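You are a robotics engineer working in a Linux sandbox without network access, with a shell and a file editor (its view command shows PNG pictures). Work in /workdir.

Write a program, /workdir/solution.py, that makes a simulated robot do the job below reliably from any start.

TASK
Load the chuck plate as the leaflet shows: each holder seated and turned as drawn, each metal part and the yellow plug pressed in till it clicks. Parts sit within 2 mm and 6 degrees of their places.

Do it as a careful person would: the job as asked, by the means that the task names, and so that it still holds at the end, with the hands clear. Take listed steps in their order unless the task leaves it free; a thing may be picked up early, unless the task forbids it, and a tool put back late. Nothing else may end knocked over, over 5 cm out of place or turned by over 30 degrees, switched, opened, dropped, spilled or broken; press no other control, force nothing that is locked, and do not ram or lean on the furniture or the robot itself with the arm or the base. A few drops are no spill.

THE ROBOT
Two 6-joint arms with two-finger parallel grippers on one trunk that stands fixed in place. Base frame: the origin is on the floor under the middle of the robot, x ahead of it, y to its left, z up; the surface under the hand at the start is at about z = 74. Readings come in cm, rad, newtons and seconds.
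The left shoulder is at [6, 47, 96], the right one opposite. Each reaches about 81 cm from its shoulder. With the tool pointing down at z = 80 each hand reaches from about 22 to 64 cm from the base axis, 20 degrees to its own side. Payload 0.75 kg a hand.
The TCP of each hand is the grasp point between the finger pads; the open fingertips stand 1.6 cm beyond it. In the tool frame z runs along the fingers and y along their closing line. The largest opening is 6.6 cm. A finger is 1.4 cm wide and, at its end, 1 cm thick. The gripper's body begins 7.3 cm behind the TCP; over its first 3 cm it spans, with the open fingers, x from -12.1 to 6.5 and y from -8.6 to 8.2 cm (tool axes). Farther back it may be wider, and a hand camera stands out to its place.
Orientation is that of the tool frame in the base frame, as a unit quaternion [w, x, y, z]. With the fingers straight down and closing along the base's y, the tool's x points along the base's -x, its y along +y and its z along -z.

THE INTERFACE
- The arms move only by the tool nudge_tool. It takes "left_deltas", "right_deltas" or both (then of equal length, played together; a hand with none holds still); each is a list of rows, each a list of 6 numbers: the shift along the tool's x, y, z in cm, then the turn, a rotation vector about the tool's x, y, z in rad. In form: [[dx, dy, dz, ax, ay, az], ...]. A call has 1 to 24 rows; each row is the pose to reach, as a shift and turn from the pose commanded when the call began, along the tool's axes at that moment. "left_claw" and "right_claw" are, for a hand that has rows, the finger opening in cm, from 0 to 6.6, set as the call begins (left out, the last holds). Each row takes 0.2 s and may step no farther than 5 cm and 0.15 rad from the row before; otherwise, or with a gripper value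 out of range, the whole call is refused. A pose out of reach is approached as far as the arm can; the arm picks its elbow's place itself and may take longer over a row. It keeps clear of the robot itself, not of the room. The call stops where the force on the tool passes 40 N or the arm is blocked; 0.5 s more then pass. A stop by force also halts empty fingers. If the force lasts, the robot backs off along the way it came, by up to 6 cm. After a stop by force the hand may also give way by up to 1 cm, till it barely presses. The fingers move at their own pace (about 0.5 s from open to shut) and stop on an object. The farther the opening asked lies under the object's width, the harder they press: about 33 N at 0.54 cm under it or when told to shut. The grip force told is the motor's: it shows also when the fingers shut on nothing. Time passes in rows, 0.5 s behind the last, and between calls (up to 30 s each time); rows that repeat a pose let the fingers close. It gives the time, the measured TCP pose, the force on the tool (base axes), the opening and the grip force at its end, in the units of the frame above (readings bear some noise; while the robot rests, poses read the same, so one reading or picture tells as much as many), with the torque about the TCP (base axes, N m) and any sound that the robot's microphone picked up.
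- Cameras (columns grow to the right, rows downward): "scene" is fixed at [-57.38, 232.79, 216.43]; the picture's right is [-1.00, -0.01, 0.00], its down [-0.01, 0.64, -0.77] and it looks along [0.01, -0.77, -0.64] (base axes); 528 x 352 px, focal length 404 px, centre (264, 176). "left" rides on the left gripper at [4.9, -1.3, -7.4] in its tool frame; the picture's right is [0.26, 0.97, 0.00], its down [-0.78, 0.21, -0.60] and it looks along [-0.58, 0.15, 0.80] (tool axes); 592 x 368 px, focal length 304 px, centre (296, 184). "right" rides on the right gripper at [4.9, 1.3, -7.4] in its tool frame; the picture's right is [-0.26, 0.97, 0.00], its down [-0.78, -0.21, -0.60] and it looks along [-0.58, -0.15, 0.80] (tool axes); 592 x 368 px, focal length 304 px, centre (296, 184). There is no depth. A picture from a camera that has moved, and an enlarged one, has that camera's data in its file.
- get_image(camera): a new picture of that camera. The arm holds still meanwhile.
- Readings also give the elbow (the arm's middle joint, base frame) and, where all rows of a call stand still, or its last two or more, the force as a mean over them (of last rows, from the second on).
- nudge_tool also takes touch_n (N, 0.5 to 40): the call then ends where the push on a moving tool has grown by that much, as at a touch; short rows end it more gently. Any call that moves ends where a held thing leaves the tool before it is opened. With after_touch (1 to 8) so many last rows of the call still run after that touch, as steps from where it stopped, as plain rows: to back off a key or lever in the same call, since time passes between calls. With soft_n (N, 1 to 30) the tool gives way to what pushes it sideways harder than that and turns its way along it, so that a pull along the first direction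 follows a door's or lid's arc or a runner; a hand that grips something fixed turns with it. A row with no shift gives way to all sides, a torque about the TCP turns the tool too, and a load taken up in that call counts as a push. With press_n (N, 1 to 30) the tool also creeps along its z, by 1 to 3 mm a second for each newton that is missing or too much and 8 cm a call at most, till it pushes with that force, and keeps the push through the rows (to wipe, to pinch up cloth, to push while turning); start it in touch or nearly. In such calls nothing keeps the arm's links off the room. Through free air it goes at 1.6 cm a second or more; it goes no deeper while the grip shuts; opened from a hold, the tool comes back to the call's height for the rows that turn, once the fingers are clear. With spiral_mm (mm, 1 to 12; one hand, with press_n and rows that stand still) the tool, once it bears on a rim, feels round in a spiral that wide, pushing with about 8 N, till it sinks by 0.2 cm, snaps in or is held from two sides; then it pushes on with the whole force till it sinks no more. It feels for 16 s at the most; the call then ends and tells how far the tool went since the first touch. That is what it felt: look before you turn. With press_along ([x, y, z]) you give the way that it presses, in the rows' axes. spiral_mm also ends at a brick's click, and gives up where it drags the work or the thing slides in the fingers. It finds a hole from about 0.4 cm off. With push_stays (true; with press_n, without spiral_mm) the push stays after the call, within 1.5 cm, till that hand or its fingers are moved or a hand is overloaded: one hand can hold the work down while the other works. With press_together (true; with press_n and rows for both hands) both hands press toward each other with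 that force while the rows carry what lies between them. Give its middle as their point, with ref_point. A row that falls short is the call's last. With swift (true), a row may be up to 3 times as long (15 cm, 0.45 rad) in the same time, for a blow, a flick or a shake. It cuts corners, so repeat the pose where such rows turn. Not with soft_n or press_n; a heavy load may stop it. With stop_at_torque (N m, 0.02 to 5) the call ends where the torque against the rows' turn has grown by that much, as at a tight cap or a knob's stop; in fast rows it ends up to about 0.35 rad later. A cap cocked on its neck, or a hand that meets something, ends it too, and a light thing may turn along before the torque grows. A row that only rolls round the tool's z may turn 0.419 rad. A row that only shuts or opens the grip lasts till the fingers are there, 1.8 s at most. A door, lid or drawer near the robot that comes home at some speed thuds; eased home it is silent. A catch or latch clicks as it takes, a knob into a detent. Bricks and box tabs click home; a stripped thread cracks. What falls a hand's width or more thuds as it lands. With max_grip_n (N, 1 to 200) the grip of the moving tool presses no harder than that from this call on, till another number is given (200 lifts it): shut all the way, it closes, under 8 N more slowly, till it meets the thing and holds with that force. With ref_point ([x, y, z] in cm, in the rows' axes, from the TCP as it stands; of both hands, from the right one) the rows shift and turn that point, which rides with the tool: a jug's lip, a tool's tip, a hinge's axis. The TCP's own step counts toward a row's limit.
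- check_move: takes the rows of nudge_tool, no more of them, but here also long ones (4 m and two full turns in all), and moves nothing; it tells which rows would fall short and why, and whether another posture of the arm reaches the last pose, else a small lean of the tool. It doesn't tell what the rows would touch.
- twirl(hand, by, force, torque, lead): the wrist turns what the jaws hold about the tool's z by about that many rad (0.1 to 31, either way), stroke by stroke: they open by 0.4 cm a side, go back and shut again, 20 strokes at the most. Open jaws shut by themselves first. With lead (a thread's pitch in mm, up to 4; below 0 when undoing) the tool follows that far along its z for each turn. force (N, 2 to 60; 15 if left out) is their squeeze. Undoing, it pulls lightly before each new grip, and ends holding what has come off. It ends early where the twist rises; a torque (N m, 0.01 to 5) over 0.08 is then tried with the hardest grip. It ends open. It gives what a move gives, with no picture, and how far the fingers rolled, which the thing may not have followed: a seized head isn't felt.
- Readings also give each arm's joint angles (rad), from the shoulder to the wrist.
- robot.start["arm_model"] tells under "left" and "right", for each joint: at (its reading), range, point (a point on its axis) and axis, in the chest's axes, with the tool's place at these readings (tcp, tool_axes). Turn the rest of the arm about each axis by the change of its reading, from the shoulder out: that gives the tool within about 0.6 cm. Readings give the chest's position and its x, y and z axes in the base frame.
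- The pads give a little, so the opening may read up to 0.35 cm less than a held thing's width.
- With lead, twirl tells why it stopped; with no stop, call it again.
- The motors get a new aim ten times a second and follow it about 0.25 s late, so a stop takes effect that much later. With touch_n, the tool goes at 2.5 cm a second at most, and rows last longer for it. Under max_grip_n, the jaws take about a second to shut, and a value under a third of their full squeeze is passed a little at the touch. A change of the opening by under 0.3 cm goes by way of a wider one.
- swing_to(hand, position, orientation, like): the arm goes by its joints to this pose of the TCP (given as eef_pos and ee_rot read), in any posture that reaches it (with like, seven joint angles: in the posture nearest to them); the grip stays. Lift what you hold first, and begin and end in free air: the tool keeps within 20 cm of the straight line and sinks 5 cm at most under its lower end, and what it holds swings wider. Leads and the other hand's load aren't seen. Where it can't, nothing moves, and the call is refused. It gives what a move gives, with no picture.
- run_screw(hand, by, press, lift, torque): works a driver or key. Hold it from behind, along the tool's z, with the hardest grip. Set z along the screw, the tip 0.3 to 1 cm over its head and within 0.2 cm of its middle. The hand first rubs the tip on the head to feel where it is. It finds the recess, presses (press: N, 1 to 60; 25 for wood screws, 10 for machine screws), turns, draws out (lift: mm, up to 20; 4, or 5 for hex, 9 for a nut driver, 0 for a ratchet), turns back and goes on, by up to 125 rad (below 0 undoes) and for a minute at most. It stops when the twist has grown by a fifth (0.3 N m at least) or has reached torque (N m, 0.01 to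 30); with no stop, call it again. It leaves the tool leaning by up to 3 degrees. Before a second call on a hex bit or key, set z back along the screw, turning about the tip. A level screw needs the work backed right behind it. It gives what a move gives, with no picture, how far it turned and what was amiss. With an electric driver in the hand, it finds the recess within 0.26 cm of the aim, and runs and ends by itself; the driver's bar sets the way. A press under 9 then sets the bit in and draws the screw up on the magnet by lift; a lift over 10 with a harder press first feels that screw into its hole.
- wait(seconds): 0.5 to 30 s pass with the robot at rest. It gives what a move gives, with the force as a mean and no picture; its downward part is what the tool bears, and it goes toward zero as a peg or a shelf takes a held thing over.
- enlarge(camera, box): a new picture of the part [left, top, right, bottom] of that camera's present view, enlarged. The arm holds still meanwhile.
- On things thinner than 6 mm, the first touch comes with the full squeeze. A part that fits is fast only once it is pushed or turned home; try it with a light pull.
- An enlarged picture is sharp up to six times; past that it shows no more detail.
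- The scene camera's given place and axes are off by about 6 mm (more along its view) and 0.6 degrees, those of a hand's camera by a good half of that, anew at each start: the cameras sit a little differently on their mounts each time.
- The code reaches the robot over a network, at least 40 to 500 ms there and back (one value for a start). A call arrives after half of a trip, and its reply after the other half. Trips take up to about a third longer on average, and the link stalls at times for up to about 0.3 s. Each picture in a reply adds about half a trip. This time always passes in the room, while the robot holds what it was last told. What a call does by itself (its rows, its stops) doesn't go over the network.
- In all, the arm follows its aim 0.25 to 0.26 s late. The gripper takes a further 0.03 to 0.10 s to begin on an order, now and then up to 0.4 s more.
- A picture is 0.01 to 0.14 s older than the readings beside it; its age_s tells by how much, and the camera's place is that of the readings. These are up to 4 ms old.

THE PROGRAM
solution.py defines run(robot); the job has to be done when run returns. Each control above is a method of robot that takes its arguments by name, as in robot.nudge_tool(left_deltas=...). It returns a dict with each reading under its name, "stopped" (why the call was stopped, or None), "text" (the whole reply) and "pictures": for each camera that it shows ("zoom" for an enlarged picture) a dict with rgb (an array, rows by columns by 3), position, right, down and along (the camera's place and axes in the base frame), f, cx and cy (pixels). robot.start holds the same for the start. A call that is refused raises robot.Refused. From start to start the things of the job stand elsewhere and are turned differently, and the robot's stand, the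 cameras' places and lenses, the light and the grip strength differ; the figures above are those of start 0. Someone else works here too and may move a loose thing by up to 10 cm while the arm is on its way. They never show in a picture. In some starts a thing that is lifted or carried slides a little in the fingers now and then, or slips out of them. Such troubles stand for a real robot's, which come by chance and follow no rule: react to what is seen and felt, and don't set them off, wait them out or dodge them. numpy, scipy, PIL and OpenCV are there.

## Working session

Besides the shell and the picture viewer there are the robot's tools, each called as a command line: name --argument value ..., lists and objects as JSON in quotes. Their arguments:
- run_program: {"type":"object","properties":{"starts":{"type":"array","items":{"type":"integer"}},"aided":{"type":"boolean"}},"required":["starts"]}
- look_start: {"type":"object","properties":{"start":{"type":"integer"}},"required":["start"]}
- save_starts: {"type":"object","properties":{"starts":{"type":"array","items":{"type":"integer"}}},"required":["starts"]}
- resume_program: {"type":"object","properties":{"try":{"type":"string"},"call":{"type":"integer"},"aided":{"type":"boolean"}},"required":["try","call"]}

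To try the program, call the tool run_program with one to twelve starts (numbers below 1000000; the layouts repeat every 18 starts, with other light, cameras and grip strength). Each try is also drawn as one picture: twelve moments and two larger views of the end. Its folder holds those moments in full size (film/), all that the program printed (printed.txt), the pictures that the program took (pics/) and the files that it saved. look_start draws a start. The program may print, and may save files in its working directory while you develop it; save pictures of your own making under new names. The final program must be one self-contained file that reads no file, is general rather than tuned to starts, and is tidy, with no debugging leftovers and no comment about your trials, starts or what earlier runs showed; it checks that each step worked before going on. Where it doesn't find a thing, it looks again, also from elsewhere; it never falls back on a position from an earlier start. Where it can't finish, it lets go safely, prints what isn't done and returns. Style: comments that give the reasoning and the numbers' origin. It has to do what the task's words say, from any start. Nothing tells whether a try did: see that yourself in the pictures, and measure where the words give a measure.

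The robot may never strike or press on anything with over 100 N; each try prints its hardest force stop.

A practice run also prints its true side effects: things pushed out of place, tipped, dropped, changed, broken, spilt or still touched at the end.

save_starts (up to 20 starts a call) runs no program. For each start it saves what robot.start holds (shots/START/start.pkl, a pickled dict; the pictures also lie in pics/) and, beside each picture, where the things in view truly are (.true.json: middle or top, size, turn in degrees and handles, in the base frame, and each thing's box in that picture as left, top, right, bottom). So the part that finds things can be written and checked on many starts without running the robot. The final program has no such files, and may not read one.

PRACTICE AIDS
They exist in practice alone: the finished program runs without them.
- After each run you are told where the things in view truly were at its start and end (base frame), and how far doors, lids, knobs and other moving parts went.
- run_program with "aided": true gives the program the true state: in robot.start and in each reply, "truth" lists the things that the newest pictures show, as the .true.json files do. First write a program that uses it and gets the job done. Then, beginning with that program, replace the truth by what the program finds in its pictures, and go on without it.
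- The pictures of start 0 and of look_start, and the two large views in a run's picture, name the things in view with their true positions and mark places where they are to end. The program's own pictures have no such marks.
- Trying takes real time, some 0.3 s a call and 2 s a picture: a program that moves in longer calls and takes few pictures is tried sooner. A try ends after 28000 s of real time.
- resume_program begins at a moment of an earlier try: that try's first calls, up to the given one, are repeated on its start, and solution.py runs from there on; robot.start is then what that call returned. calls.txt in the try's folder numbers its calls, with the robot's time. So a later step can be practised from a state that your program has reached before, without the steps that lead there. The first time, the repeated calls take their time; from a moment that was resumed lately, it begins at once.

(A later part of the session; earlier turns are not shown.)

```bash
cd /workdir; cat src/a_geom.py src/b_shapes.py
```

```text
import itertools

import cv2
import numpy as np
from scipy.spatial import ConvexHull
from scipy.spatial.transform import Rotation

# ----------------------------------------------------------------------------------------------
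# Poses.  A pose is a 4 x 4 matrix, or a stack of them; lengths are in cm and angles in rad.
# ----------------------------------------------------------------------------------------------

EX, EY, EZ = np.eye(3)
DEG = np.pi / 180


def norm(v):
    return np.linalg.norm(v, axis=-1)


def unit(v):
    return v / np.maximum(norm(v), 1e-9)[..., None]


def turn(vector):
    vector = np.array(vector, float)
    return Rotation.from_rotvec(vector.reshape(-1, 3)).as_matrix().reshape(vector.shape + (3,))


def about(axis, angle):
    """Rodrigues' formula, for one axis and any number of angles."""
    cross, angle = np.cross(np.eye(3), axis), np.asarray(angle)[..., None, None]
    return np.eye(3) + np.sin(angle) * cross + (1 - np.cos(angle)) * (cross @ cross)


def turn_of(matrix):
    return Rotation.from_matrix(matrix.reshape(-1, 3, 3)).as_rotvec().reshape(matrix.shape[:-1])


def pose(place=(0, 0, 0), axes=np.eye(3)):
    T = np.zeros(np.broadcast_shapes(np.shape(place)[:-1], axes.shape[:-2]) + (4, 4))
    T[..., :3, :3], T[..., :3, 3], T[..., 3, 3] = axes, place, 1
    return T


def inverse(T):
    return np.linalg.inv(T)


def carry(T, points):
    """Points of a frame as they lie in the outer one: one set for each pose of a stack."""
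    return points @ np.swapaxes(T[..., :3, :3], -1, -2) + (
        T[..., None, :3, 3] if np.ndim(points) > 1 else T[..., :3, 3])


def stepped(T, step):
    """T shifted by step[:3] and turned about its own origin by step[3:], in the outer axes."""
    return pose(T[..., :3, 3] + step[..., :3], turn(step[..., 3:]) @ T[..., :3, :3])


def step_between(A, B):
    """The step for which stepped(A, step) is B."""
    return np.concatenate([B[..., :3, 3] - A[..., :3, 3],
                           turn_of(B[..., :3, :3] @ np.swapaxes(A[..., :3, :3], -1, -2))], -1)


def raised(T, height):
    return pose(np.multiply.outer(height, EZ)) @ T


def drawn_back(T, length):
    """A tool's pose, drawn back along its fingers."""
    return T @ pose(np.multiply.outer(length, -EZ))


def doubt(shift, degrees, axes=np.eye(3)):
    """The covariance of a step, from its standard deviations along and about the given axes."""
    scale = np.kron(np.eye(2), axes) * np.r_[np.broadcast_to(shift, 3),
                                             np.broadcast_to(degrees, 3) * DEG]
    return scale @ scale.T


# ----------------------------------------------------------------------------------------------
# Shapes.  The kit's sizes were measured in enlarged pictures, with the plate (37 x 11.6 cm) as
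# the scale.  Where the things stand is found anew in every run.
# ----------------------------------------------------------------------------------------------

def box(x, y, z):
    """Corners of a box.  Each side is a pair (from, to), or a half width."""
    spans = [(-s, s) if np.isscalar(s) else s for s in (x, y, z)]
    return np.array(list(itertools.product(*spans)), float)


def ring(radius, z, count=24):
    angle = np.arange(count) * 2 * np.pi / count
    return np.c_[radius * np.cos(angle), radius * np.sin(angle), np.full(count, float(z))]


def octagon(x, y, cut, heights):
    """Corners of an upright block with half widths x and y whose corners are cut off."""
    return np.vstack([box(x, y - cut, heights), box(x - cut, y, heights)])


def half_turned(points):
    return [points, points * [-1, -1, 1]]


def quarter_turned(points):
    return [points @ about(EZ, k * np.pi / 2) for k in range(4)]


def creases(corners):
    """The edges of a convex solid: their ends, and the normals of the faces that meet there."""
    hull = ConvexHull(corners)
    for k, neighbours in enumerate(hull.neighbors):
        for m in neighbours[neighbours > k]:
            one, other = hull.equations[[k, m], :3]
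            if one @ other < 0.9999:
                yield *corners[np.intersect1d(hull.simplices[k], hull.simplices[m])], one, other


def skin(corner_sets, spacing):
    """Points along the edges and across the faces of convex solids, for tests of clearance."""
    points = []
    for corners in corner_sets:
        for triangle in corners[ConvexHull(corners).simplices]:
            n = int(norm(triangle - np.roll(triangle, 1, 0)).max() / spacing * 3) + 1
            shares = [(i, j, n - i - j) for i in range(n + 1) for j in range(n + 1 - i)]
            points.append(np.array(shares) @ triangle / n)
    points = np.vstack(points)
    # Of all points in one cell of a grid, the one farthest from the middle stands out most.
    points = points[np.argsort(-norm(points - points.mean(0)))]
    kept = np.unique(np.floor(points / spacing), axis=0, return_index=True)[1]
    return np.unique(np.vstack([points[kept], *corner_sets]), axis=0)


class Solids:
    """Convex solids, each held as the planes that bound it."""

    def __init__(self, corner_sets):
        self.corners = [np.asarray(c, float) for c in corner_sets]
        self.planes = [np.unique(ConvexHull(c).equations.round(5), axis=0).astype(np.float32)
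                       for c in self.corners]
        self.low = np.array([c.min(0) for c in self.corners])
        self.high = np.array([c.max(0) for c in self.corners])

    def entry(self, eye, points, swell=-0.03):
        """At what share of the way from the eye to each point a solid is met; 1 if none is.

        The solids are shrunk a little unless told otherwise, so that none hides its own edges.
        """
        rays = (points - eye).astype(np.float32)
        middles, radii = (self.low + self.high) / 2 - eye, norm(self.high - self.low) / 2 + swell
        near = (middles ** 2).sum(1) - np.maximum(unit(rays) @ middles.T, 0) ** 2 < radii ** 2
        share = np.ones(len(points), np.float32)
        for k in np.nonzero(near.any(0))[0]:
            some, planes = np.nonzero(near[:, k])[0], self.planes[k]
            slope = planes[:, :3] @ rays[some].T + 1e-9
            cut = (swell - planes[:, :3] @ eye - planes[:, 3])[:, None] / slope
            enter = np.where(slope < 0, cut, 0).max(0, initial=0)
            leave = np.where(slope > 0, cut, 1).min(0, initial=1)
            share[some] = np.minimum(share[some], np.where(enter < leave, enter, 1))
        return share

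    def gaps(self, points, within):
        """Each point's distance from the solids (a lower bound; below 0 inside), up to `within`."""
        flat = np.ascontiguousarray(points.reshape(-1, 3).T, np.float32)
        gaps = np.full(flat.shape[1], within, np.float32)

        def inside(among, low, high):
            return np.nonzero(((among > low[:, None] - within)
                               & (among < high[:, None] + within)).all(0))[0]

        near = inside(flat, self.low.min(0), self.high.max(0))
        flat = flat[:, near]
        for planes, low, high in zip(self.planes, self.low, self.high) if len(near) else ():
            some = inside(flat, low, high)
            gaps[near[some]] = np.minimum(gaps[near[some]],
                                          (planes[:, :3] @ flat[:, some] + planes[:, 3:]).max(0))
        return gaps.reshape(points.shape[:-1])


class Shape:
    """The edges that a thing shows in a picture, and the solids that hide what lies behind it.

    Each edge point keeps its direction and the normals of the two faces that meet there.  An
    edge between two facets of a round body shows only as the body's outline.
    """

    def __init__(self, spacing):
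        self.spacing = spacing
        self.rows, self.pieces, self.sketches = [], [], {}

    def edge(self, a, b, one, other, piece=-1):
        length = norm(b - a)
        count = max(1, round(min(length / self.spacing, 12 + length / 0.8)))
        for share in (np.arange(count) + 0.5) / count:
            self.rows.append(np.r_[a + share * (b - a), (b - a) / length, one, other,
                                   length / count, piece])

    def mark(self, loop, normal):
        """An outline drawn on a face, such as a screw's head or the rim of a hole."""
        for a, b in zip(loop, np.roll(loop, 1, axis=0)):
            self.edge(a, b, normal, normal)

    def disc(self, middle, normal, radius, count):
        across = unit(np.cross(normal, [0.3, 0.5, 0.7]))
        axes = np.c_[across, np.cross(normal, across), normal]
        # The polygon's sides are sampled in their middles, which are to lie on the circle.
        self.mark(ring(radius / np.cos(np.pi / count), 0, count) @ axes.T + middle, normal)

    def solid(self, corners):
        for a, b, one, other in creases(corners):
            self.edge(a, b, one, other, len(self.pieces))
        self.pieces.append(corners)

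    def lathe(self, *profile):
        """A convex round piece about the z axis, from pairs of radius and height."""
        self.solid(np.vstack([ring(radius, z) for radius, z in profile]))

    def finish(self):
        self.solids, rows = Solids(self.pieces), np.array(self.rows)
        for k, planes in enumerate(self.solids.planes):
            # No edge shows inside another piece, nor where two pieces join in one flat face.
            heights = rows[:, :3] @ planes[:, :3].T + planes[:, 3]
            flush = np.maximum(rows[:, 6:9] @ planes[:, :3].T, rows[:, 9:12] @ planes[:, :3].T)
            seam = ((heights > -0.01) & (flush > 0.999)).any(1) & (heights.max(1) < 0.01)
            rows = rows[~(seam | (heights.max(1) < -0.01)) | np.isin(rows[:, 13], (k, -1))]
        self.points, self.tangents, self.one, self.other = np.split(rows[:, :12], 4, axis=1)
        self.lengths = rows[:, 12]
        self.outline_only = ((self.one * self.other).sum(1) > 0.9) & (rows[:, 13] >= 0)
        self.corners = np.vstack(self.pieces)
        return self

    def showing(self, eye):
        """The numbers of the edge points that the thing itself does not hide from the eye."""
        rays = eye - self.points
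        one, other = (rays * self.one).sum(1) > 0, (rays * self.other).sum(1) > 0
        some = np.nonzero(np.where(self.outline_only, one != other, one | other))[0]
        return some[self.solids.entry(eye, self.points[some]) >= 1]

    def sketch(self, eyes, count):
        """For each eye, a count of evenly spread edge points that show, and the length each
        stands for.  Searches ask often, so they are kept, in steps of about ten degrees.
        """
        keys = [(count, *way) for way in np.round(unit(eyes) * 6).tolist()]
        for key in set(keys) - self.sketches.keys():
            way = unit(np.array(key[1:]) + 0.01)
            some = self.showing(way * norm(eyes[0]))
            lengths = np.cumsum(self.lengths[some] * norm(np.cross(self.tangents[some], way)))
            picked = np.searchsorted(lengths, (np.arange(count) + 0.5) / count * lengths[-1])
            self.sketches[key] = some[picked], lengths[-1] / count
        return map(np.array, zip(*map(self.sketches.get, keys)))


# All poses are kept in the board's frame: its origin lies on the board under the plate's middle,
# x points away from the orange strip, y from chuck 4 to chuck 1, and z up.
BOARD_X, BOARD_Y, TABLE_Z = (-8.7, 21.3), (-32.0, 28.0), -1.0
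CHUCKS = {number: np.array([0.8, 22.5 - 9.0 * number, 5.2]) for number in (1, 2, 3, 4)}
RACK_HOLES = [np.array([15.8, y, 4.8]) for y in (4.5, 13.5, 22.5)]


def board_shape():
    """Rounded edges are drawn along the middle of the rounding, up to 0.5 mm inside the faces."""
    shape = Shape(0.35)
    shape.solid(box(BOARD_X, BOARD_Y, (TABLE_Z, 0)))
    shape.solid(octagon(5.78, 18.48, 0.55, (0, 1.56)))                          # plate
    shape.mark(box((-5.42, -3.21), 17.5, (1.6, 1.6))[[0, 2, 6, 4]], EZ)         # orange strip
    prism = np.vstack([box((1.87, 2.79), 0.244, (0, 0.28)), box((1.87, 2.79), 0.1, (0, 0.556))])
    for top in CHUCKS.values():
        shape.solid(octagon(3.47, 3.47, 0.46, (-3.64, -0.01)) + top)
        shape.disc(top, EZ, 1.09, 20)
        shape.disc(top - 0.02 * EZ, EZ, 0.99, 20)
        for corners, screw in zip(quarter_turned(prism), quarter_turned(np.array([2.9, 1.35, 0]))):
            shape.solid(corners + top)
            shape.disc(screw + top, EZ, 0.23, 8)
    shape.solid(box((12.83, 18.77), (0.53, 26.47), (0, 4.75)))                  # rack
    shape.solid(box((-2.17, 2.77), (-29.47, -24.53), (0, 2.15)))                # the plug's stand
    for hole in RACK_HOLES + [np.array([0.3, -27.0, 2.2])]:
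        shape.disc(hole - 0.04 * EZ, EZ, 1.05, 16)
    return shape.finish()


def leaflet_shape():
    """An A3 board that leans back; the origin lies under the middle of its lower edge."""
    shape = Shape(1.0)
    shape.solid(np.vstack([box((0, 0.4), 21, (0, 0)), box((13.4, 13.8), 21, (26.5, 26.5))]))
    return shape.finish()


# The loose things have their origin in the middle of their outer box and z up as they are fitted.
# Their x is the way across the holder's slot, y the way along it.

def holder_shape():
    shape = Shape(0.22)
    shape.solid(box(2.48, 2.48, (0.12, 2.6)))
    for jaw, cheek in zip(half_turned(box((1.33, 2.48), 2.48, (2.6, 4.98))),
                          half_turned(box(2.0, (2.48, 2.8), (1.24, 3.76)))):
        shape.solid(jaw)
        shape.solid(cheek)
    for side in (-1, 1):
        shape.edge(*box((2.48 * side,) * 2, 2.48, (2.6, 2.6))[[0, 2]], side * EX, side * EX)
        for other in (-1, 1):
            for radius in (0.375, 0.19):                                        # brass rings
                shape.disc(np.array([2.53 * side, 1.3 * other, 3.95]), side * EX, radius, 10)
            shape.disc(np.array([1.2 * other, 2.83 * side, 1.93]), side * EY, 0.28, 8)
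    for feet in (box((1.72, 2.48), (1.72, 2.48), (-0.56, 0.12)),
                 box((1.86, 2.48), (0.31, 0.95), (-0.42, 0.12)),
                 box((1.86, 2.48), (-0.95, -0.31), (-0.42, 0.12))):
        for foot in quarter_turned(feet):
            shape.solid(foot)
    shape.lathe((0.79, 0.12), (0.79, -1.86))                                    # spigot
    shape.lathe((0.51, -1.86), (0.51, -2.65))
    shape.lathe((0.85, -2.65), (0.85, -3.2), (0.41, -4.08))
    shape.lathe((0.41, -4.08), (0.6, -4.65), (0.46, -5.0))
    return shape.finish()


PART_X, PART_Y = 1.275, 2.45                                  # half sizes, the same for all three
SLIT_DOTS = np.array([[0, 0, 4.12 - 0.885 * row] for row in range(6)])


def slit_block_shape():
    shape = Shape(0.22)
    shape.solid(box(PART_X, PART_Y, 5.1))
    return shape.finish()


def comb_shape():
    shape = Shape(0.22)
    shape.solid(box(PART_X, PART_Y, (-3.3, 1.3)))
    for y in np.linspace(-1, 1, 4) * (PART_Y - 0.35):
        shape.solid(box(PART_X, (y - 0.35, y + 0.35), (1.3, 3.3)))
    return shape.finish()


def punch_shape():
    shape = Shape(0.22)
    shape.solid(box(PART_X, PART_Y, (-3.8, 0.98)))
    shape.solid(box(PART_X, 0.8, (0.98, 1.85)))
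    shape.solid(np.vstack([box(PART_X, 0.8, (1.85, 1.85)), box(PART_X, 1.6, (3.8, 3.8))]))
    return shape.finish()


def plug_shape():
    shape = Shape(0.22)
    shape.lathe((1.11, 0), (1.11, 1.9), (1.01, 2.0))
    shape.lathe((1.51, -0.32), (1.51, 0))
    shape.lathe((0.89, -2.0), (0.89, -0.32))
    return shape.finish()


def yellow(colour):
    red, green, blue = colour
    return 0.95 * green < red < 1.6 * green and blue < 0.68 * green


def grey(colour):
    return np.ptp(colour) < 10 + 0.3 * max(colour)


def black(colour):
    return grey(colour) and max(colour) < 70


PAD = 0.9                   # the middle of the finger pads lies this far beyond the TCP


class Kind:
    """A kind of loose thing, and the grasps on it: poses of the tool in the thing's frame.

    The pads meet on the thing's axis at `height`: near the centre of its mass, yet so high that
    the fingertips stay clear of whatever it is fitted into.  They close across `widths`, which are
    evenly spread round half a turn, and the fingers may lean about their closing line.
    """

    def __init__(self, name, count, shape, coloured, height, widths):
        self.name, self.count, self.shape, self.coloured = name, count, shape, coloured
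        self.skin, self.foot = skin(shape.pieces, 1.0), -shape.corners[:, 2].min()
        sides, leans = np.arange(2 * len(widths)), np.arange(-160, 161, 10) * DEG
        axes = about(EZ, (sides / len(widths) + 0.5) * np.pi)[:, None] @ about(EY, np.pi + leans)
        self.grasps = drawn_back(pose(height * EZ, axes.reshape(-1, 3, 3)), PAD)
        self.widths = np.repeat(widths * 2, len(leans))
        self.drawbacks = np.float32(0.3) * (self.widths > 5.5)


HOLDER = Kind('holder', 3, holder_shape(), grey, 2.2, [4.96, 5.6])
SLIT_BLOCK = Kind('slit block', 1, slit_block_shape(), grey, 0.8, [2 * PART_X, 2 * PART_Y])
COMB = Kind('brass comb', 1, comb_shape(), yellow, 0.6, [2 * PART_X, 2 * PART_Y])
PUNCH = Kind('dovetail punch', 1, punch_shape(), black, 0.1, [2 * PART_X, 2 * PART_Y])
PLUG = Kind('plug', 1, plug_shape(), yellow, 1.5, [2.22] * 6)
KINDS = PLUG, COMB, PUNCH, HOLDER, SLIT_BLOCK       # those easiest to tell come first


class Body:
    """A shape at a pose."""

    def __init__(self, shape, at, kind=None):
        self.shape, self.pose, self.kind = shape, at, kind
```

```bash
cd /workdir; cat src/c_arm.py src/d_vision.py
```

```text
# ----------------------------------------------------------------------------------------------
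# The arms.  Link lengths and joint ranges are those of robot.start["arm_model"]; the third of
# its seven joints is fixed and left out.  The wrist is kept bent one way, so that each pose has
# one posture and no move passes the straight wrist, where the forearm would spin.
# ----------------------------------------------------------------------------------------------

UPPER_ARM, FOREARM, HAND = np.array([5.96, 0, 30.0]), 30.0, 19.97
JOINT_AXES = np.array([EZ, EY, EY, EZ, EY, EZ])
# The ranges less about 8 degrees for the errors of the readings, with the elbow never stretched.
JOINTS_LOW = np.array([-2.0, -1.6, 0.5, -2.4, 0.3, -2.9])
JOINTS_HIGH = np.array([2.0, 1.1, 2.7, 2.4, 2.05, 2.9])
OPEN = 6.6
BOARD_HEIGHT = 75.0         # the task's table height of 74, and the board's thickness


def links(q):
    """The frames of the six joints and of the tool, in the shoulder's frame."""
    frames, T = [], pose()
    for k, reach in enumerate((0 * EZ, 0 * EZ, UPPER_ARM, 0 * EZ, FOREARM * EZ, 0 * EZ)):
        T = T @ pose(reach, about(JOINT_AXES[k], q[..., k]))
        frames.append(T)
    return frames + [T @ pose(HAND * EZ)]


def joints_for(T):
    """The joint angles that put the tool at T in the shoulder's frame; NaN beyond its reach."""
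    wrist = T[..., :3, 3] - HAND * T[..., :3, 2]
    upper, kink = norm(UPPER_ARM), np.arctan2(UPPER_ARM[0], UPPER_ARM[2])
    bend = (norm(wrist) ** 2 - upper ** 2 - FOREARM ** 2) / (2 * upper * FOREARM)
    elbow = np.arccos(np.clip(bend, -1, 1))
    swing = np.arctan2(wrist[..., 1], wrist[..., 0])
    lean = (np.arctan2(norm(wrist[..., :2]), wrist[..., 2])
            - np.arctan2(FOREARM * np.sin(elbow), upper + FOREARM * np.cos(elbow)))
    M = about(EY, -lean - elbow) @ about(EZ, -swing) @ T[..., :3, :3]
    q = np.stack([swing, lean - kink, elbow + kink, np.arctan2(M[..., 1, 2], M[..., 0, 2]),
                  np.arccos(np.clip(M[..., 2, 2], -1, 1)),
                  np.arctan2(M[..., 2, 1], -M[..., 2, 0])], -1)
    return np.where(np.abs(bend)[..., None] <= 1, q, np.nan)


def leeway(q):
    """How far, in rad, a posture is from the nearest limit; below 0 beyond it or out of reach."""
    return np.nan_to_num(np.minimum(q - JOINTS_LOW, JOINTS_HIGH - q).min(-1), nan=-1)


def levers(q):
    """The lever, in units of 50 cm, with which the gripper's weight bears on each joint."""
    frames = links(q)
    weight = drawn_back(frames[6], 8.0)[..., :3, 3]
    return np.stack([np.cross(T[..., :3, :3] @ axis, weight - T[..., :3, 3])[..., 2]
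                     for T, axis in zip(frames, JOINT_AXES)], -1) / -50


def friction_band(q):
    """How far each joint trails its command when it moves slowly; the shoulder's grows with load."""
    return ([0.19, 0, 0.4, 0.22, 0.25, 0.18] + [0, 0.85, 0, 0, 0, 0] * np.abs(levers(q))) * DEG


# The gripper in the tool's frame, as the task gives it and as the other hand's camera shows it.
# A finger's y counts from its pad.
FINGER = [np.vstack([box((-0.4, 0.7), (0, 0.3), (1.65, 1.65)), box((-0.8, 0.9), (0, 1), (0.6, 0.6)),
                     box((-2.1, 1.7), (0.4, 2.5), (-3, -3))]),
          np.vstack([box((-2.1, 1.7), (0.4, 2.5), (-3, -3)), box(2.8, (0.6, 2.6), (-4.4, -4.4)),
                     box(2.2, (0.6, 2.6), (-7.3, -7.3))])]
PALM = [box(3.0, 8.6, (-10.0, -7.3)), box((-12.1, -4), 2.8, (-14.0, -9.0)),
        box((3, 6.5), 2.6, (-9.6, -6.9)), box((-4.5, 3), 3.5, (-22.0, -10.0))]
FINGER_SOLIDS, PALM_SOLIDS = Solids(FINGER), Solids(PALM)
FOREARM_SOLIDS = Solids([box(3.5, 4.0, (-3.0, FOREARM + 3))])
FINGER_SKIN, PALM_SKIN = skin(FINGER, 1.0), skin(PALM, 2.0)
FOREARM_SKIN = skin(FOREARM_SOLIDS.corners, 5.0)


def finger_frames(opening):
    """The second finger is the first one's mirror image."""
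    return [np.diag([1.0, side, 1, 1]) @ pose(EY * opening / 2) for side in (1, -1)]


def read_pose(reply, side):
    w, x, y, z = reply[side + '_ee_rot']
    return pose(reply[side + '_eef_pos'], Rotation.from_quat([x, y, z, w]).as_matrix())


def camera_pose(picture):
    axes = np.c_[picture['right'], picture['down'], picture['along']]
    return pose(picture['position'], Rotation.from_matrix(axes).as_matrix())


class Arm:
    """One arm, and what has been learnt about where its readings are wrong.

    The tool truly lies millimetres and degrees from where it is read.  Each picture of the board
    tells where the camera truly is, and a Kalman filter puts that down to five causes, six
    numbers each: the shoulder's place against the board, an offset of each joint, its sag under
    the hand's weight, its play (which is forgotten as the joint moves on), and the camera's seat.
    """

    SHOULDER, OFFSET, SAG, PLAY, SEAT = (slice(6 * k, 6 * k + 6) for k in range(5))
    PLAY_SIZE = 0.15 * DEG

    def __init__(self, robot, side):
        start = robot.start
        self.robot, self.side = robot, side
        self.shoulder = pose(np.add(start['chest position'], start['arm_model'][side]['point'][1]))
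        self.seat = inverse(read_pose(start, side)) @ camera_pose(start['pictures'][side])
        self.guess = pose(-BOARD_HEIGHT * EZ)       # of the base frame's pose in the board's
        self.load, self.held = None, None           # the thing held, and its pose before the camera
        self.taught = False
        self.errors = np.zeros(30)
        # The task gives the errors' sizes: 2 to 6 degrees at the tool, 3.5 mm and 0.35 degrees at
        # the camera's seat.  Shoulder and elbow move the tool by millimetres, so they err less.
        self.spread = np.diag(np.r_[2, 2, 0.3, np.array([0.15, 0.15, 3, 1, 1, 1, 2, 2, 3]) * DEG,
                                    np.array([0, 1, 1, 3, 3, 0]) * DEG + 1e-4, [self.PLAY_SIZE] * 6,
                                    [0.3] * 3, [0.3 * DEG] * 3] ** 2)
        self.q, self.lead = None, np.zeros(6)
        self.note(start)

    def note(self, reply):
        self.opening = reply[self.side + '_gripper_width']
        self.force = self.guess[:3, :3] @ reply[self.side + '_contact_force']
        self.note_pose(read_pose(reply, self.side))

    def note_pose(self, read):
        q = joints_for(inverse(self.shoulder) @ read)
        if self.q is not None:
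            self.forget_play(np.exp(-np.abs(q - self.q) / 0.3))
            self.lead = np.clip(self.lead - (q - self.q), -friction_band(q), friction_band(q))
        self.q, self.read = q, read

    def forget_play(self, kept):
        keep = np.ones(30)
        keep[self.PLAY] = kept
        self.errors = keep * self.errors
        self.spread = np.outer(keep, keep) * self.spread + np.diag(1 - keep ** 2) * self.PLAY_SIZE ** 2

    def mount(self, errors=None):
        """The shoulder's frame in the board's."""
        errors = self.errors if errors is None else errors
        return stepped(self.guess @ self.shoulder, errors[..., self.SHOULDER])

    @property
    def base(self):
        return self.mount() @ inverse(self.shoulder)

    def joint_errors(self, q, errors):
        return errors[..., self.OFFSET] + errors[..., self.PLAY] + errors[..., self.SAG] * levers(q)

    @property
    def posture(self):
        """The true joint angles.  All planning is done in these."""
        return self.q + self.joint_errors(self.q, self.errors)

    @property
    def tool(self):
        return self.tool_at(self.posture)

    @property
    def eye(self):
        """The camera's pose in the tool's frame."""
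        return stepped(self.seat, self.errors[self.SEAT])

    @property
    def in_hand(self):
        return self.eye @ self.held

    def tool_at(self, posture):
        return self.mount() @ links(posture)[6]

    def posture_for(self, T):
        return joints_for(inverse(self.mount()) @ T)

    def camera_model(self):
        """The camera's pose, and how it changes with each of the errors."""
        errors = self.errors + np.vstack([np.zeros(30), 1e-4 * np.eye(30)])
        cameras = (self.mount(errors) @ links(self.q + self.joint_errors(self.q, errors))[6]
                   @ stepped(self.seat, errors[:, self.SEAT]))
        return cameras[0], step_between(cameras[0], cameras[1:]).T / 1e-4

    def camera(self):
        """Where the camera is expected, and the covariance of that."""
        camera, slope = self.camera_model()
        return camera, slope @ self.spread @ slope.T

    def learn(self, camera, covariance):
        before, self.taught = self.errors, True
        for _ in range(3):                  # degrees of error are too much for one linear step
            expected, slope = self.camera_model()
            gain = self.spread @ slope.T @ inverse(slope @ self.spread @ slope.T + covariance)
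            self.errors = before + gain @ (step_between(expected, camera)
                                           + slope @ (self.errors - before))
        self.spread = self.spread - gain @ slope @ self.spread
        self.spread = (self.spread + self.spread.T) / 2

    def fingers(self):
        return [(FINGER_SOLIDS, self.tool @ frame) for frame in finger_frames(self.opening)]

    def parts(self, posture=None):
        """The solids of the hand and the forearm, each with its pose."""
        frames = [self.mount() @ T for T in links(self.posture if posture is None else posture)]
        return [(PALM_SOLIDS, frames[6]), (FOREARM_SOLIDS, frames[2])] + [
            (FINGER_SOLIDS, frames[6] @ frame) for frame in finger_frames(self.opening)]

    def skin(self, postures, opening):
        """Points on the fingers, and on the rest of the arm, for each of the postures."""
        frames = [self.mount() @ T for T in links(postures)]
        fingers = np.vstack([carry(frame, FINGER_SKIN) for frame in finger_frames(opening)])
        return carry(frames[6], fingers), np.concatenate(
            [carry(frames[6], PALM_SKIN), carry(frames[2], FOREARM_SKIN)], -2)

    def nudge(self, postures, rest=0, claw=None, **options):
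        """Passes through the postures, one a row, and stands for `rest` rows at the end.

        A joint starts to move only once its command leads it by its band of friction, so each row
        leads in the way that the joint is to go.  The rows count from the pose as read plus the
        lead that is still in the joints.  Whatever else the arm trails by is thus made up for in
        the next move, and no stop can put command and program out of step for long.
        """
        wanted = postures - self.joint_errors(postures, self.errors)
        ways = np.diff(np.vstack([self.q, wanted]), axis=0)
        leads = friction_band(wanted) * np.tanh(ways / (0.06 * DEG))
        commands = np.vstack([self.q + self.lead, wanted + leads] + [wanted[-1] + leads[-1]] * rest)
        tools = links(commands)[6]
        rows = step_between(pose(), inverse(tools[0]) @ tools[1:])
        options[self.side + '_deltas'] = rows.round(4).tolist()
        if claw is not None:
            options[self.side + '_claw'] = float(claw)
        reply = self.robot.nudge_tool(**options)
        self.lead += commands[-1] - commands[0]
        self.note(reply)
        return reply


# ----------------------------------------------------------------------------------------------
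# Seeing.  The metal things mirror the table and the board, so their colours tell little, but
# their edges are sharp.  A search tries many poses against maps of edges; a fit then draws the
# best ones onto the edges to a fraction of a pixel.
# ----------------------------------------------------------------------------------------------

DIRECTIONS = 12             # edges are sorted by direction, in steps of 15 degrees
RANDOM = np.random.default_rng(0)


class Picture:
    def __init__(self, data):
        self.rgb, self.focal = data['rgb'], data['f']
        self.centre = np.array([data['cx'], data['cy']]) - 0.5      # pixel 0 spans 0 to 1
        self.size = np.array(self.rgb.shape[1::-1])

    def tone(self):
        """The root of the colours, in which an edge in the shade is as strong as a lit one."""
        return cv2.GaussianBlur(np.sqrt(self.rgb.astype(np.float32) / 255), (0, 0), 0.7)

    def project(self, seen):
        return self.focal * seen[..., :2] / np.maximum(seen[..., 2:], 0.5) + self.centre

    def holds(self, pixels, margin=4):
        return ((pixels > margin) & (pixels < self.size - 1 - margin)).all(-1)


def across_edges(seen, tangents):
    """The normals in the picture of edges given in the camera's frame, scaled by foreshortening."""
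    along = tangents[..., :2] - seen[..., :2] * tangents[..., 2:] / np.maximum(seen[..., 2:], 0.5)
    return along[..., ::-1] * [-1, 1]


def direction_of(normals):
    return np.round(np.arctan2(normals[..., 1], normals[..., 0]) / np.pi * DIRECTIONS
                    ).astype(int) % DIRECTIONS


def first_met(eye, points, screens, swell=-0.03):
    """As Solids.entry, for a list of solids with their poses."""
    share = np.ones(len(points))
    for solids, T in screens:
        back = inverse(T)
        share = np.minimum(share, solids.entry(carry(back, eye), carry(back, points), swell))
    return share


def screens_of(bodies):
    return [(body.shape.solids, body.pose) for body in bodies]


class Shot:
    """The pictures that a hand's camera took from one pose: the whole view, then enlargements."""

    def __init__(self, arm, picture, other_arm):
        self.pictures = [Picture(picture)]
        self.pose, self.covariance = arm.camera()
        # The own fingers ride with the camera, so they are kept in its frame.
        self.fingers = [(solids, inverse(self.pose) @ T) for solids, T in arm.fingers()]
        self.others = other_arm.parts()
        self.maps = {}

    def sees(self, points, screens):
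        """Which points nothing hides.  The robot's parts are taken 1.5 mm larger for safety."""
        robot = [(solids, self.pose @ T) for solids, T in self.fingers] + self.others
        eye = self.pose[:3, 3]
        return np.minimum(first_met(eye, points, robot, 0.15), first_met(eye, points, screens)) >= 1

    def covers(self, points, screens, margin=4):
        """Which points lie in the whole view, with nothing in front of them."""
        seen, whole = carry(inverse(self.pose), points), self.pictures[0]
        covered = (seen[:, 2] > 2) & whole.holds(whole.project(seen), margin)
        covered[covered] = self.sees(points[covered], screens)
        return covered

    def edges(self, body, screens):
        """The numbers of the body's edge points that are in sight in the whole view."""
        some = body.shape.showing(carry(inverse(body.pose), self.pose[:3, 3]))
        return some[self.covers(carry(body.pose, body.shape.points[some]), screens)]

    def edge_map(self, tolerance):
        """For each direction and pixel, how much an edge there speaks for a pose.

        A clear edge within the tolerance counts about 0.7.  The mean of the surroundings is taken
        off, so that print and clutter count no more than a blank, or what the fingers hide.
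        """
        if tolerance not in self.maps:
            picture = self.pictures[0]
            tone = picture.tone()
            gx, gy = (cv2.Sobel(tone, -1, *order) / 8 for order in ((1, 0), (0, 1)))
            xx, yy, xy = (gx * gx).sum(2), (gy * gy).sum(2), (gx * gy).sum(2)
            strength, angle = np.sqrt(xx + yy), np.arctan2(2 * xy, xx - yy) / 2
            # The grain sets the median, and an edge is to stand well above it.
            strength = strength ** 2 / (strength ** 2 + (0.006 + 2 * np.median(strength)) ** 2)
            hidden = np.zeros(tone.shape[:2], np.uint8)
            for solids, T in self.fingers:
                for corners in solids.corners:
                    outline = picture.project(carry(T, corners)).astype(np.int32)
                    cv2.fillConvexPoly(hidden, cv2.convexHull(outline), 1)
            free = 1 - cv2.dilate(hidden, np.ones((15, 15), np.uint8))
            free[[0, -1]] = free[:, [0, -1]] = 0
            reach = cv2.getStructuringElement(cv2.MORPH_ELLIPSE, (2 * tolerance - 1,) * 2)
            layers = []
            for k in range(DIRECTIONS):
                match = free * strength * cv2.pow(np.cos(angle - k * np.pi / DIRECTIONS), 20)
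                match = cv2.GaussianBlur(cv2.dilate(match, reach), (0, 0), 0.5 * tolerance)
                layers.append(free * (match - cv2.blur(match, (12 * tolerance + 9,) * 2)))
            self.maps[tolerance] = np.array(layers, np.float16)
        return self.maps[tolerance]

    def evidence(self, edge_map, points, tangents, shifts):
        """The map's value at each edge point, for each shift of the points: (..., shifts)."""
        picture, back = self.pictures[0], inverse(self.pose)
        seen = carry(back, points).astype(np.float32)
        layer = direction_of(across_edges(seen, tangents @ back[:3, :3].T))
        shifts = (shifts @ back[:3, :3].T).astype(np.float32)
        scale = picture.focal / np.maximum(seen[..., 2:] + shifts[:, 2], 0.5)
        column, row = (np.clip((seen[..., k, None] + shifts[:, k]) * scale
                               + np.float32(picture.centre[k] + 0.5), 0, picture.size[k] - 1
                               ).astype(np.int32) for k in (0, 1))
        width, height = picture.size
        row += (layer * height).astype(np.int32)[..., None]
        return edge_map.take(row * int(width) + column).astype(np.float32)


def nearest_edges(tone, pixels, normals, reach):
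    """How far along each normal the picture's edge lies, and how clear it is (0 to 1)."""
    steps = np.arange(-reach - 1, reach + 1.01, 0.5)
    profile = 0
    for aside in (-1.2, 0, 1.2):                     # three parallel lines even out the grain
        at = pixels + aside * normals[:, ::-1] * [-1, 1]
        at = (at[:, None] + steps[:, None] * normals[:, None]).astype(np.float32)
        profile = profile + cv2.remap(tone, at, None, cv2.INTER_LINEAR,
                                      borderMode=cv2.BORDER_REPLICATE) / 3
    slope = norm(profile[:, 2:] - profile[:, :-2])
    left, middle, right, steps = slope[:, :-2], slope[:, 1:-1], slope[:, 2:], steps[2:-2]
    merit = ((middle >= right) & (middle > left)) * np.minimum(middle, 0.06) * np.exp(
        -(steps / reach) ** 2)
    best = np.arange(len(pixels)), merit.argmax(1)
    peak = 0.25 * (left - right)[best] / np.minimum((left - 2 * middle + right)[best], -1e-6)
    clear = np.clip((middle[best] - 0.006) / 0.03, 0, 1) * (merit[best] > 0)
    return steps[best[1]] + np.clip(peak, -0.25, 0.25), clear


def fit(shots, bodies, free, screens, reaches=(5, 4, 3, 2, 2, 1.5)):
    """Draws the bodies' edges onto those of the shots, by least squares.

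    `free` gives the prior covariance of each shot or body that may move.  Each of these gets
    `covariance` (afterwards) and `measured` (by the pictures alone).  Each body gets `seen`, the
    length of its edges in sight over all shots, and `found`, how much of that lies on an edge.
    """
    slots = {item: slice(6 * k, 6 * k + 6) for k, item in enumerate(free)}
    priors = {item: item.pose for item in free}
    tones = {picture: picture.tone() for shot in shots for picture in shot.pictures}
    for count, reach in enumerate(reaches):
        if count in (0, len(reaches) // 2):
            sight = {(shot, body): shot.edges(body, screens + screens_of(
                [other for other in bodies if other is not body]))
                for shot in shots for body in bodies}
        normal, pull = np.zeros((6 * len(free),) * 2), np.zeros(6 * len(free))
        for body in bodies:
            body.seen = body.found = 1e-6
        for (shot, body), some in sight.items():
            relative = inverse(shot.pose) @ body.pose
            for picture in shot.pictures[::-1]:      # each point counts in its largest picture
                seen = carry(relative, body.shape.points[some])
                inside = picture.holds(picture.project(seen))
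                used, seen, some = some[inside], seen[inside], some[~inside]
                if not len(used):
                    continue
                normals = across_edges(seen, body.shape.tangents[used] @ relative[:3, :3].T)
                lengths, normals = body.shape.lengths[used] * norm(normals), unit(normals)
                pixels_per_cm = picture.focal / seen[:, 2]
                # Roundings and small errors of the shapes take up more pixels in a close view.
                blur = np.sqrt(1 + (np.median(pixels_per_cm) / 30) ** 2)
                offsets, clear = nearest_edges(tones[picture], picture.project(seen), normals,
                                               reach * blur)
                body.seen += lengths.sum()
                body.found += (lengths * np.minimum(2 * clear, 1))[np.abs(offsets) < blur].sum()
                # About eight pixels of an edge make one measurement that is good to half a pixel.
                weights = (clear * np.minimum(lengths * pixels_per_cm / 8, 1) / (0.5 * blur) ** 2
                           / (1 + (offsets / (0.3 * reach * blur)) ** 2))
                slopes = pixels_per_cm[:, None] * np.c_[
                    normals, -(normals * seen[:, :2]).sum(1) / seen[:, 2]] @ shot.pose[:3, :3].T
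                points, rows = carry(shot.pose, seen), np.zeros((len(used), len(pull)))
                for item, sign in ((body, 1), (shot, -1)):
                    if item in free:
                        rows[:, slots[item]] = sign * np.c_[
                            slopes, np.cross(points - item.pose[:3, 3], slopes)]
                normal += rows.T @ (rows * weights[:, None])
                pull += rows.T @ (weights * offsets)
        for item, slot in slots.items():
            item.measured = inverse(normal[slot, slot] + 1e-4 * np.eye(6))
            normal[slot, slot] += inverse(free[item])
            pull[slot] += inverse(free[item]) @ step_between(item.pose, priors[item])
        covariance = inverse(normal)
        for item, slot in slots.items():
            item.pose = stepped(item.pose, (covariance @ pull)[slot])
            item.covariance = covariance[slot, slot]


def home_in(merit, start, covariance, count=1500):
    """The best pose near `start`, by sampling ever more narrowly round the best samples so far."""
    steps, information = RANDOM.multivariate_normal(np.zeros(6), covariance, count), inverse(covariance)
    for shrink, tolerance in ((0.3, 5), (0.2, 5), (0.12, 3), (0.08, 3), (0.04, 2), (0.02, 2)):
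        merits = merit(stepped(start, steps), tolerance)
        merits -= 0.01 * np.abs(merits).max() * ((steps @ information) * steps).sum(1) / 2
        best = steps[np.argsort(-merits)[:count // 60]]
        steps = best[RANDOM.integers(len(best), size=count)] + RANDOM.multivariate_normal(
            np.zeros(6), shrink ** 2 * covariance + 0.2 * np.cov(best.T), count)
        steps[:len(best)] = best
    return stepped(start, best[0])
```

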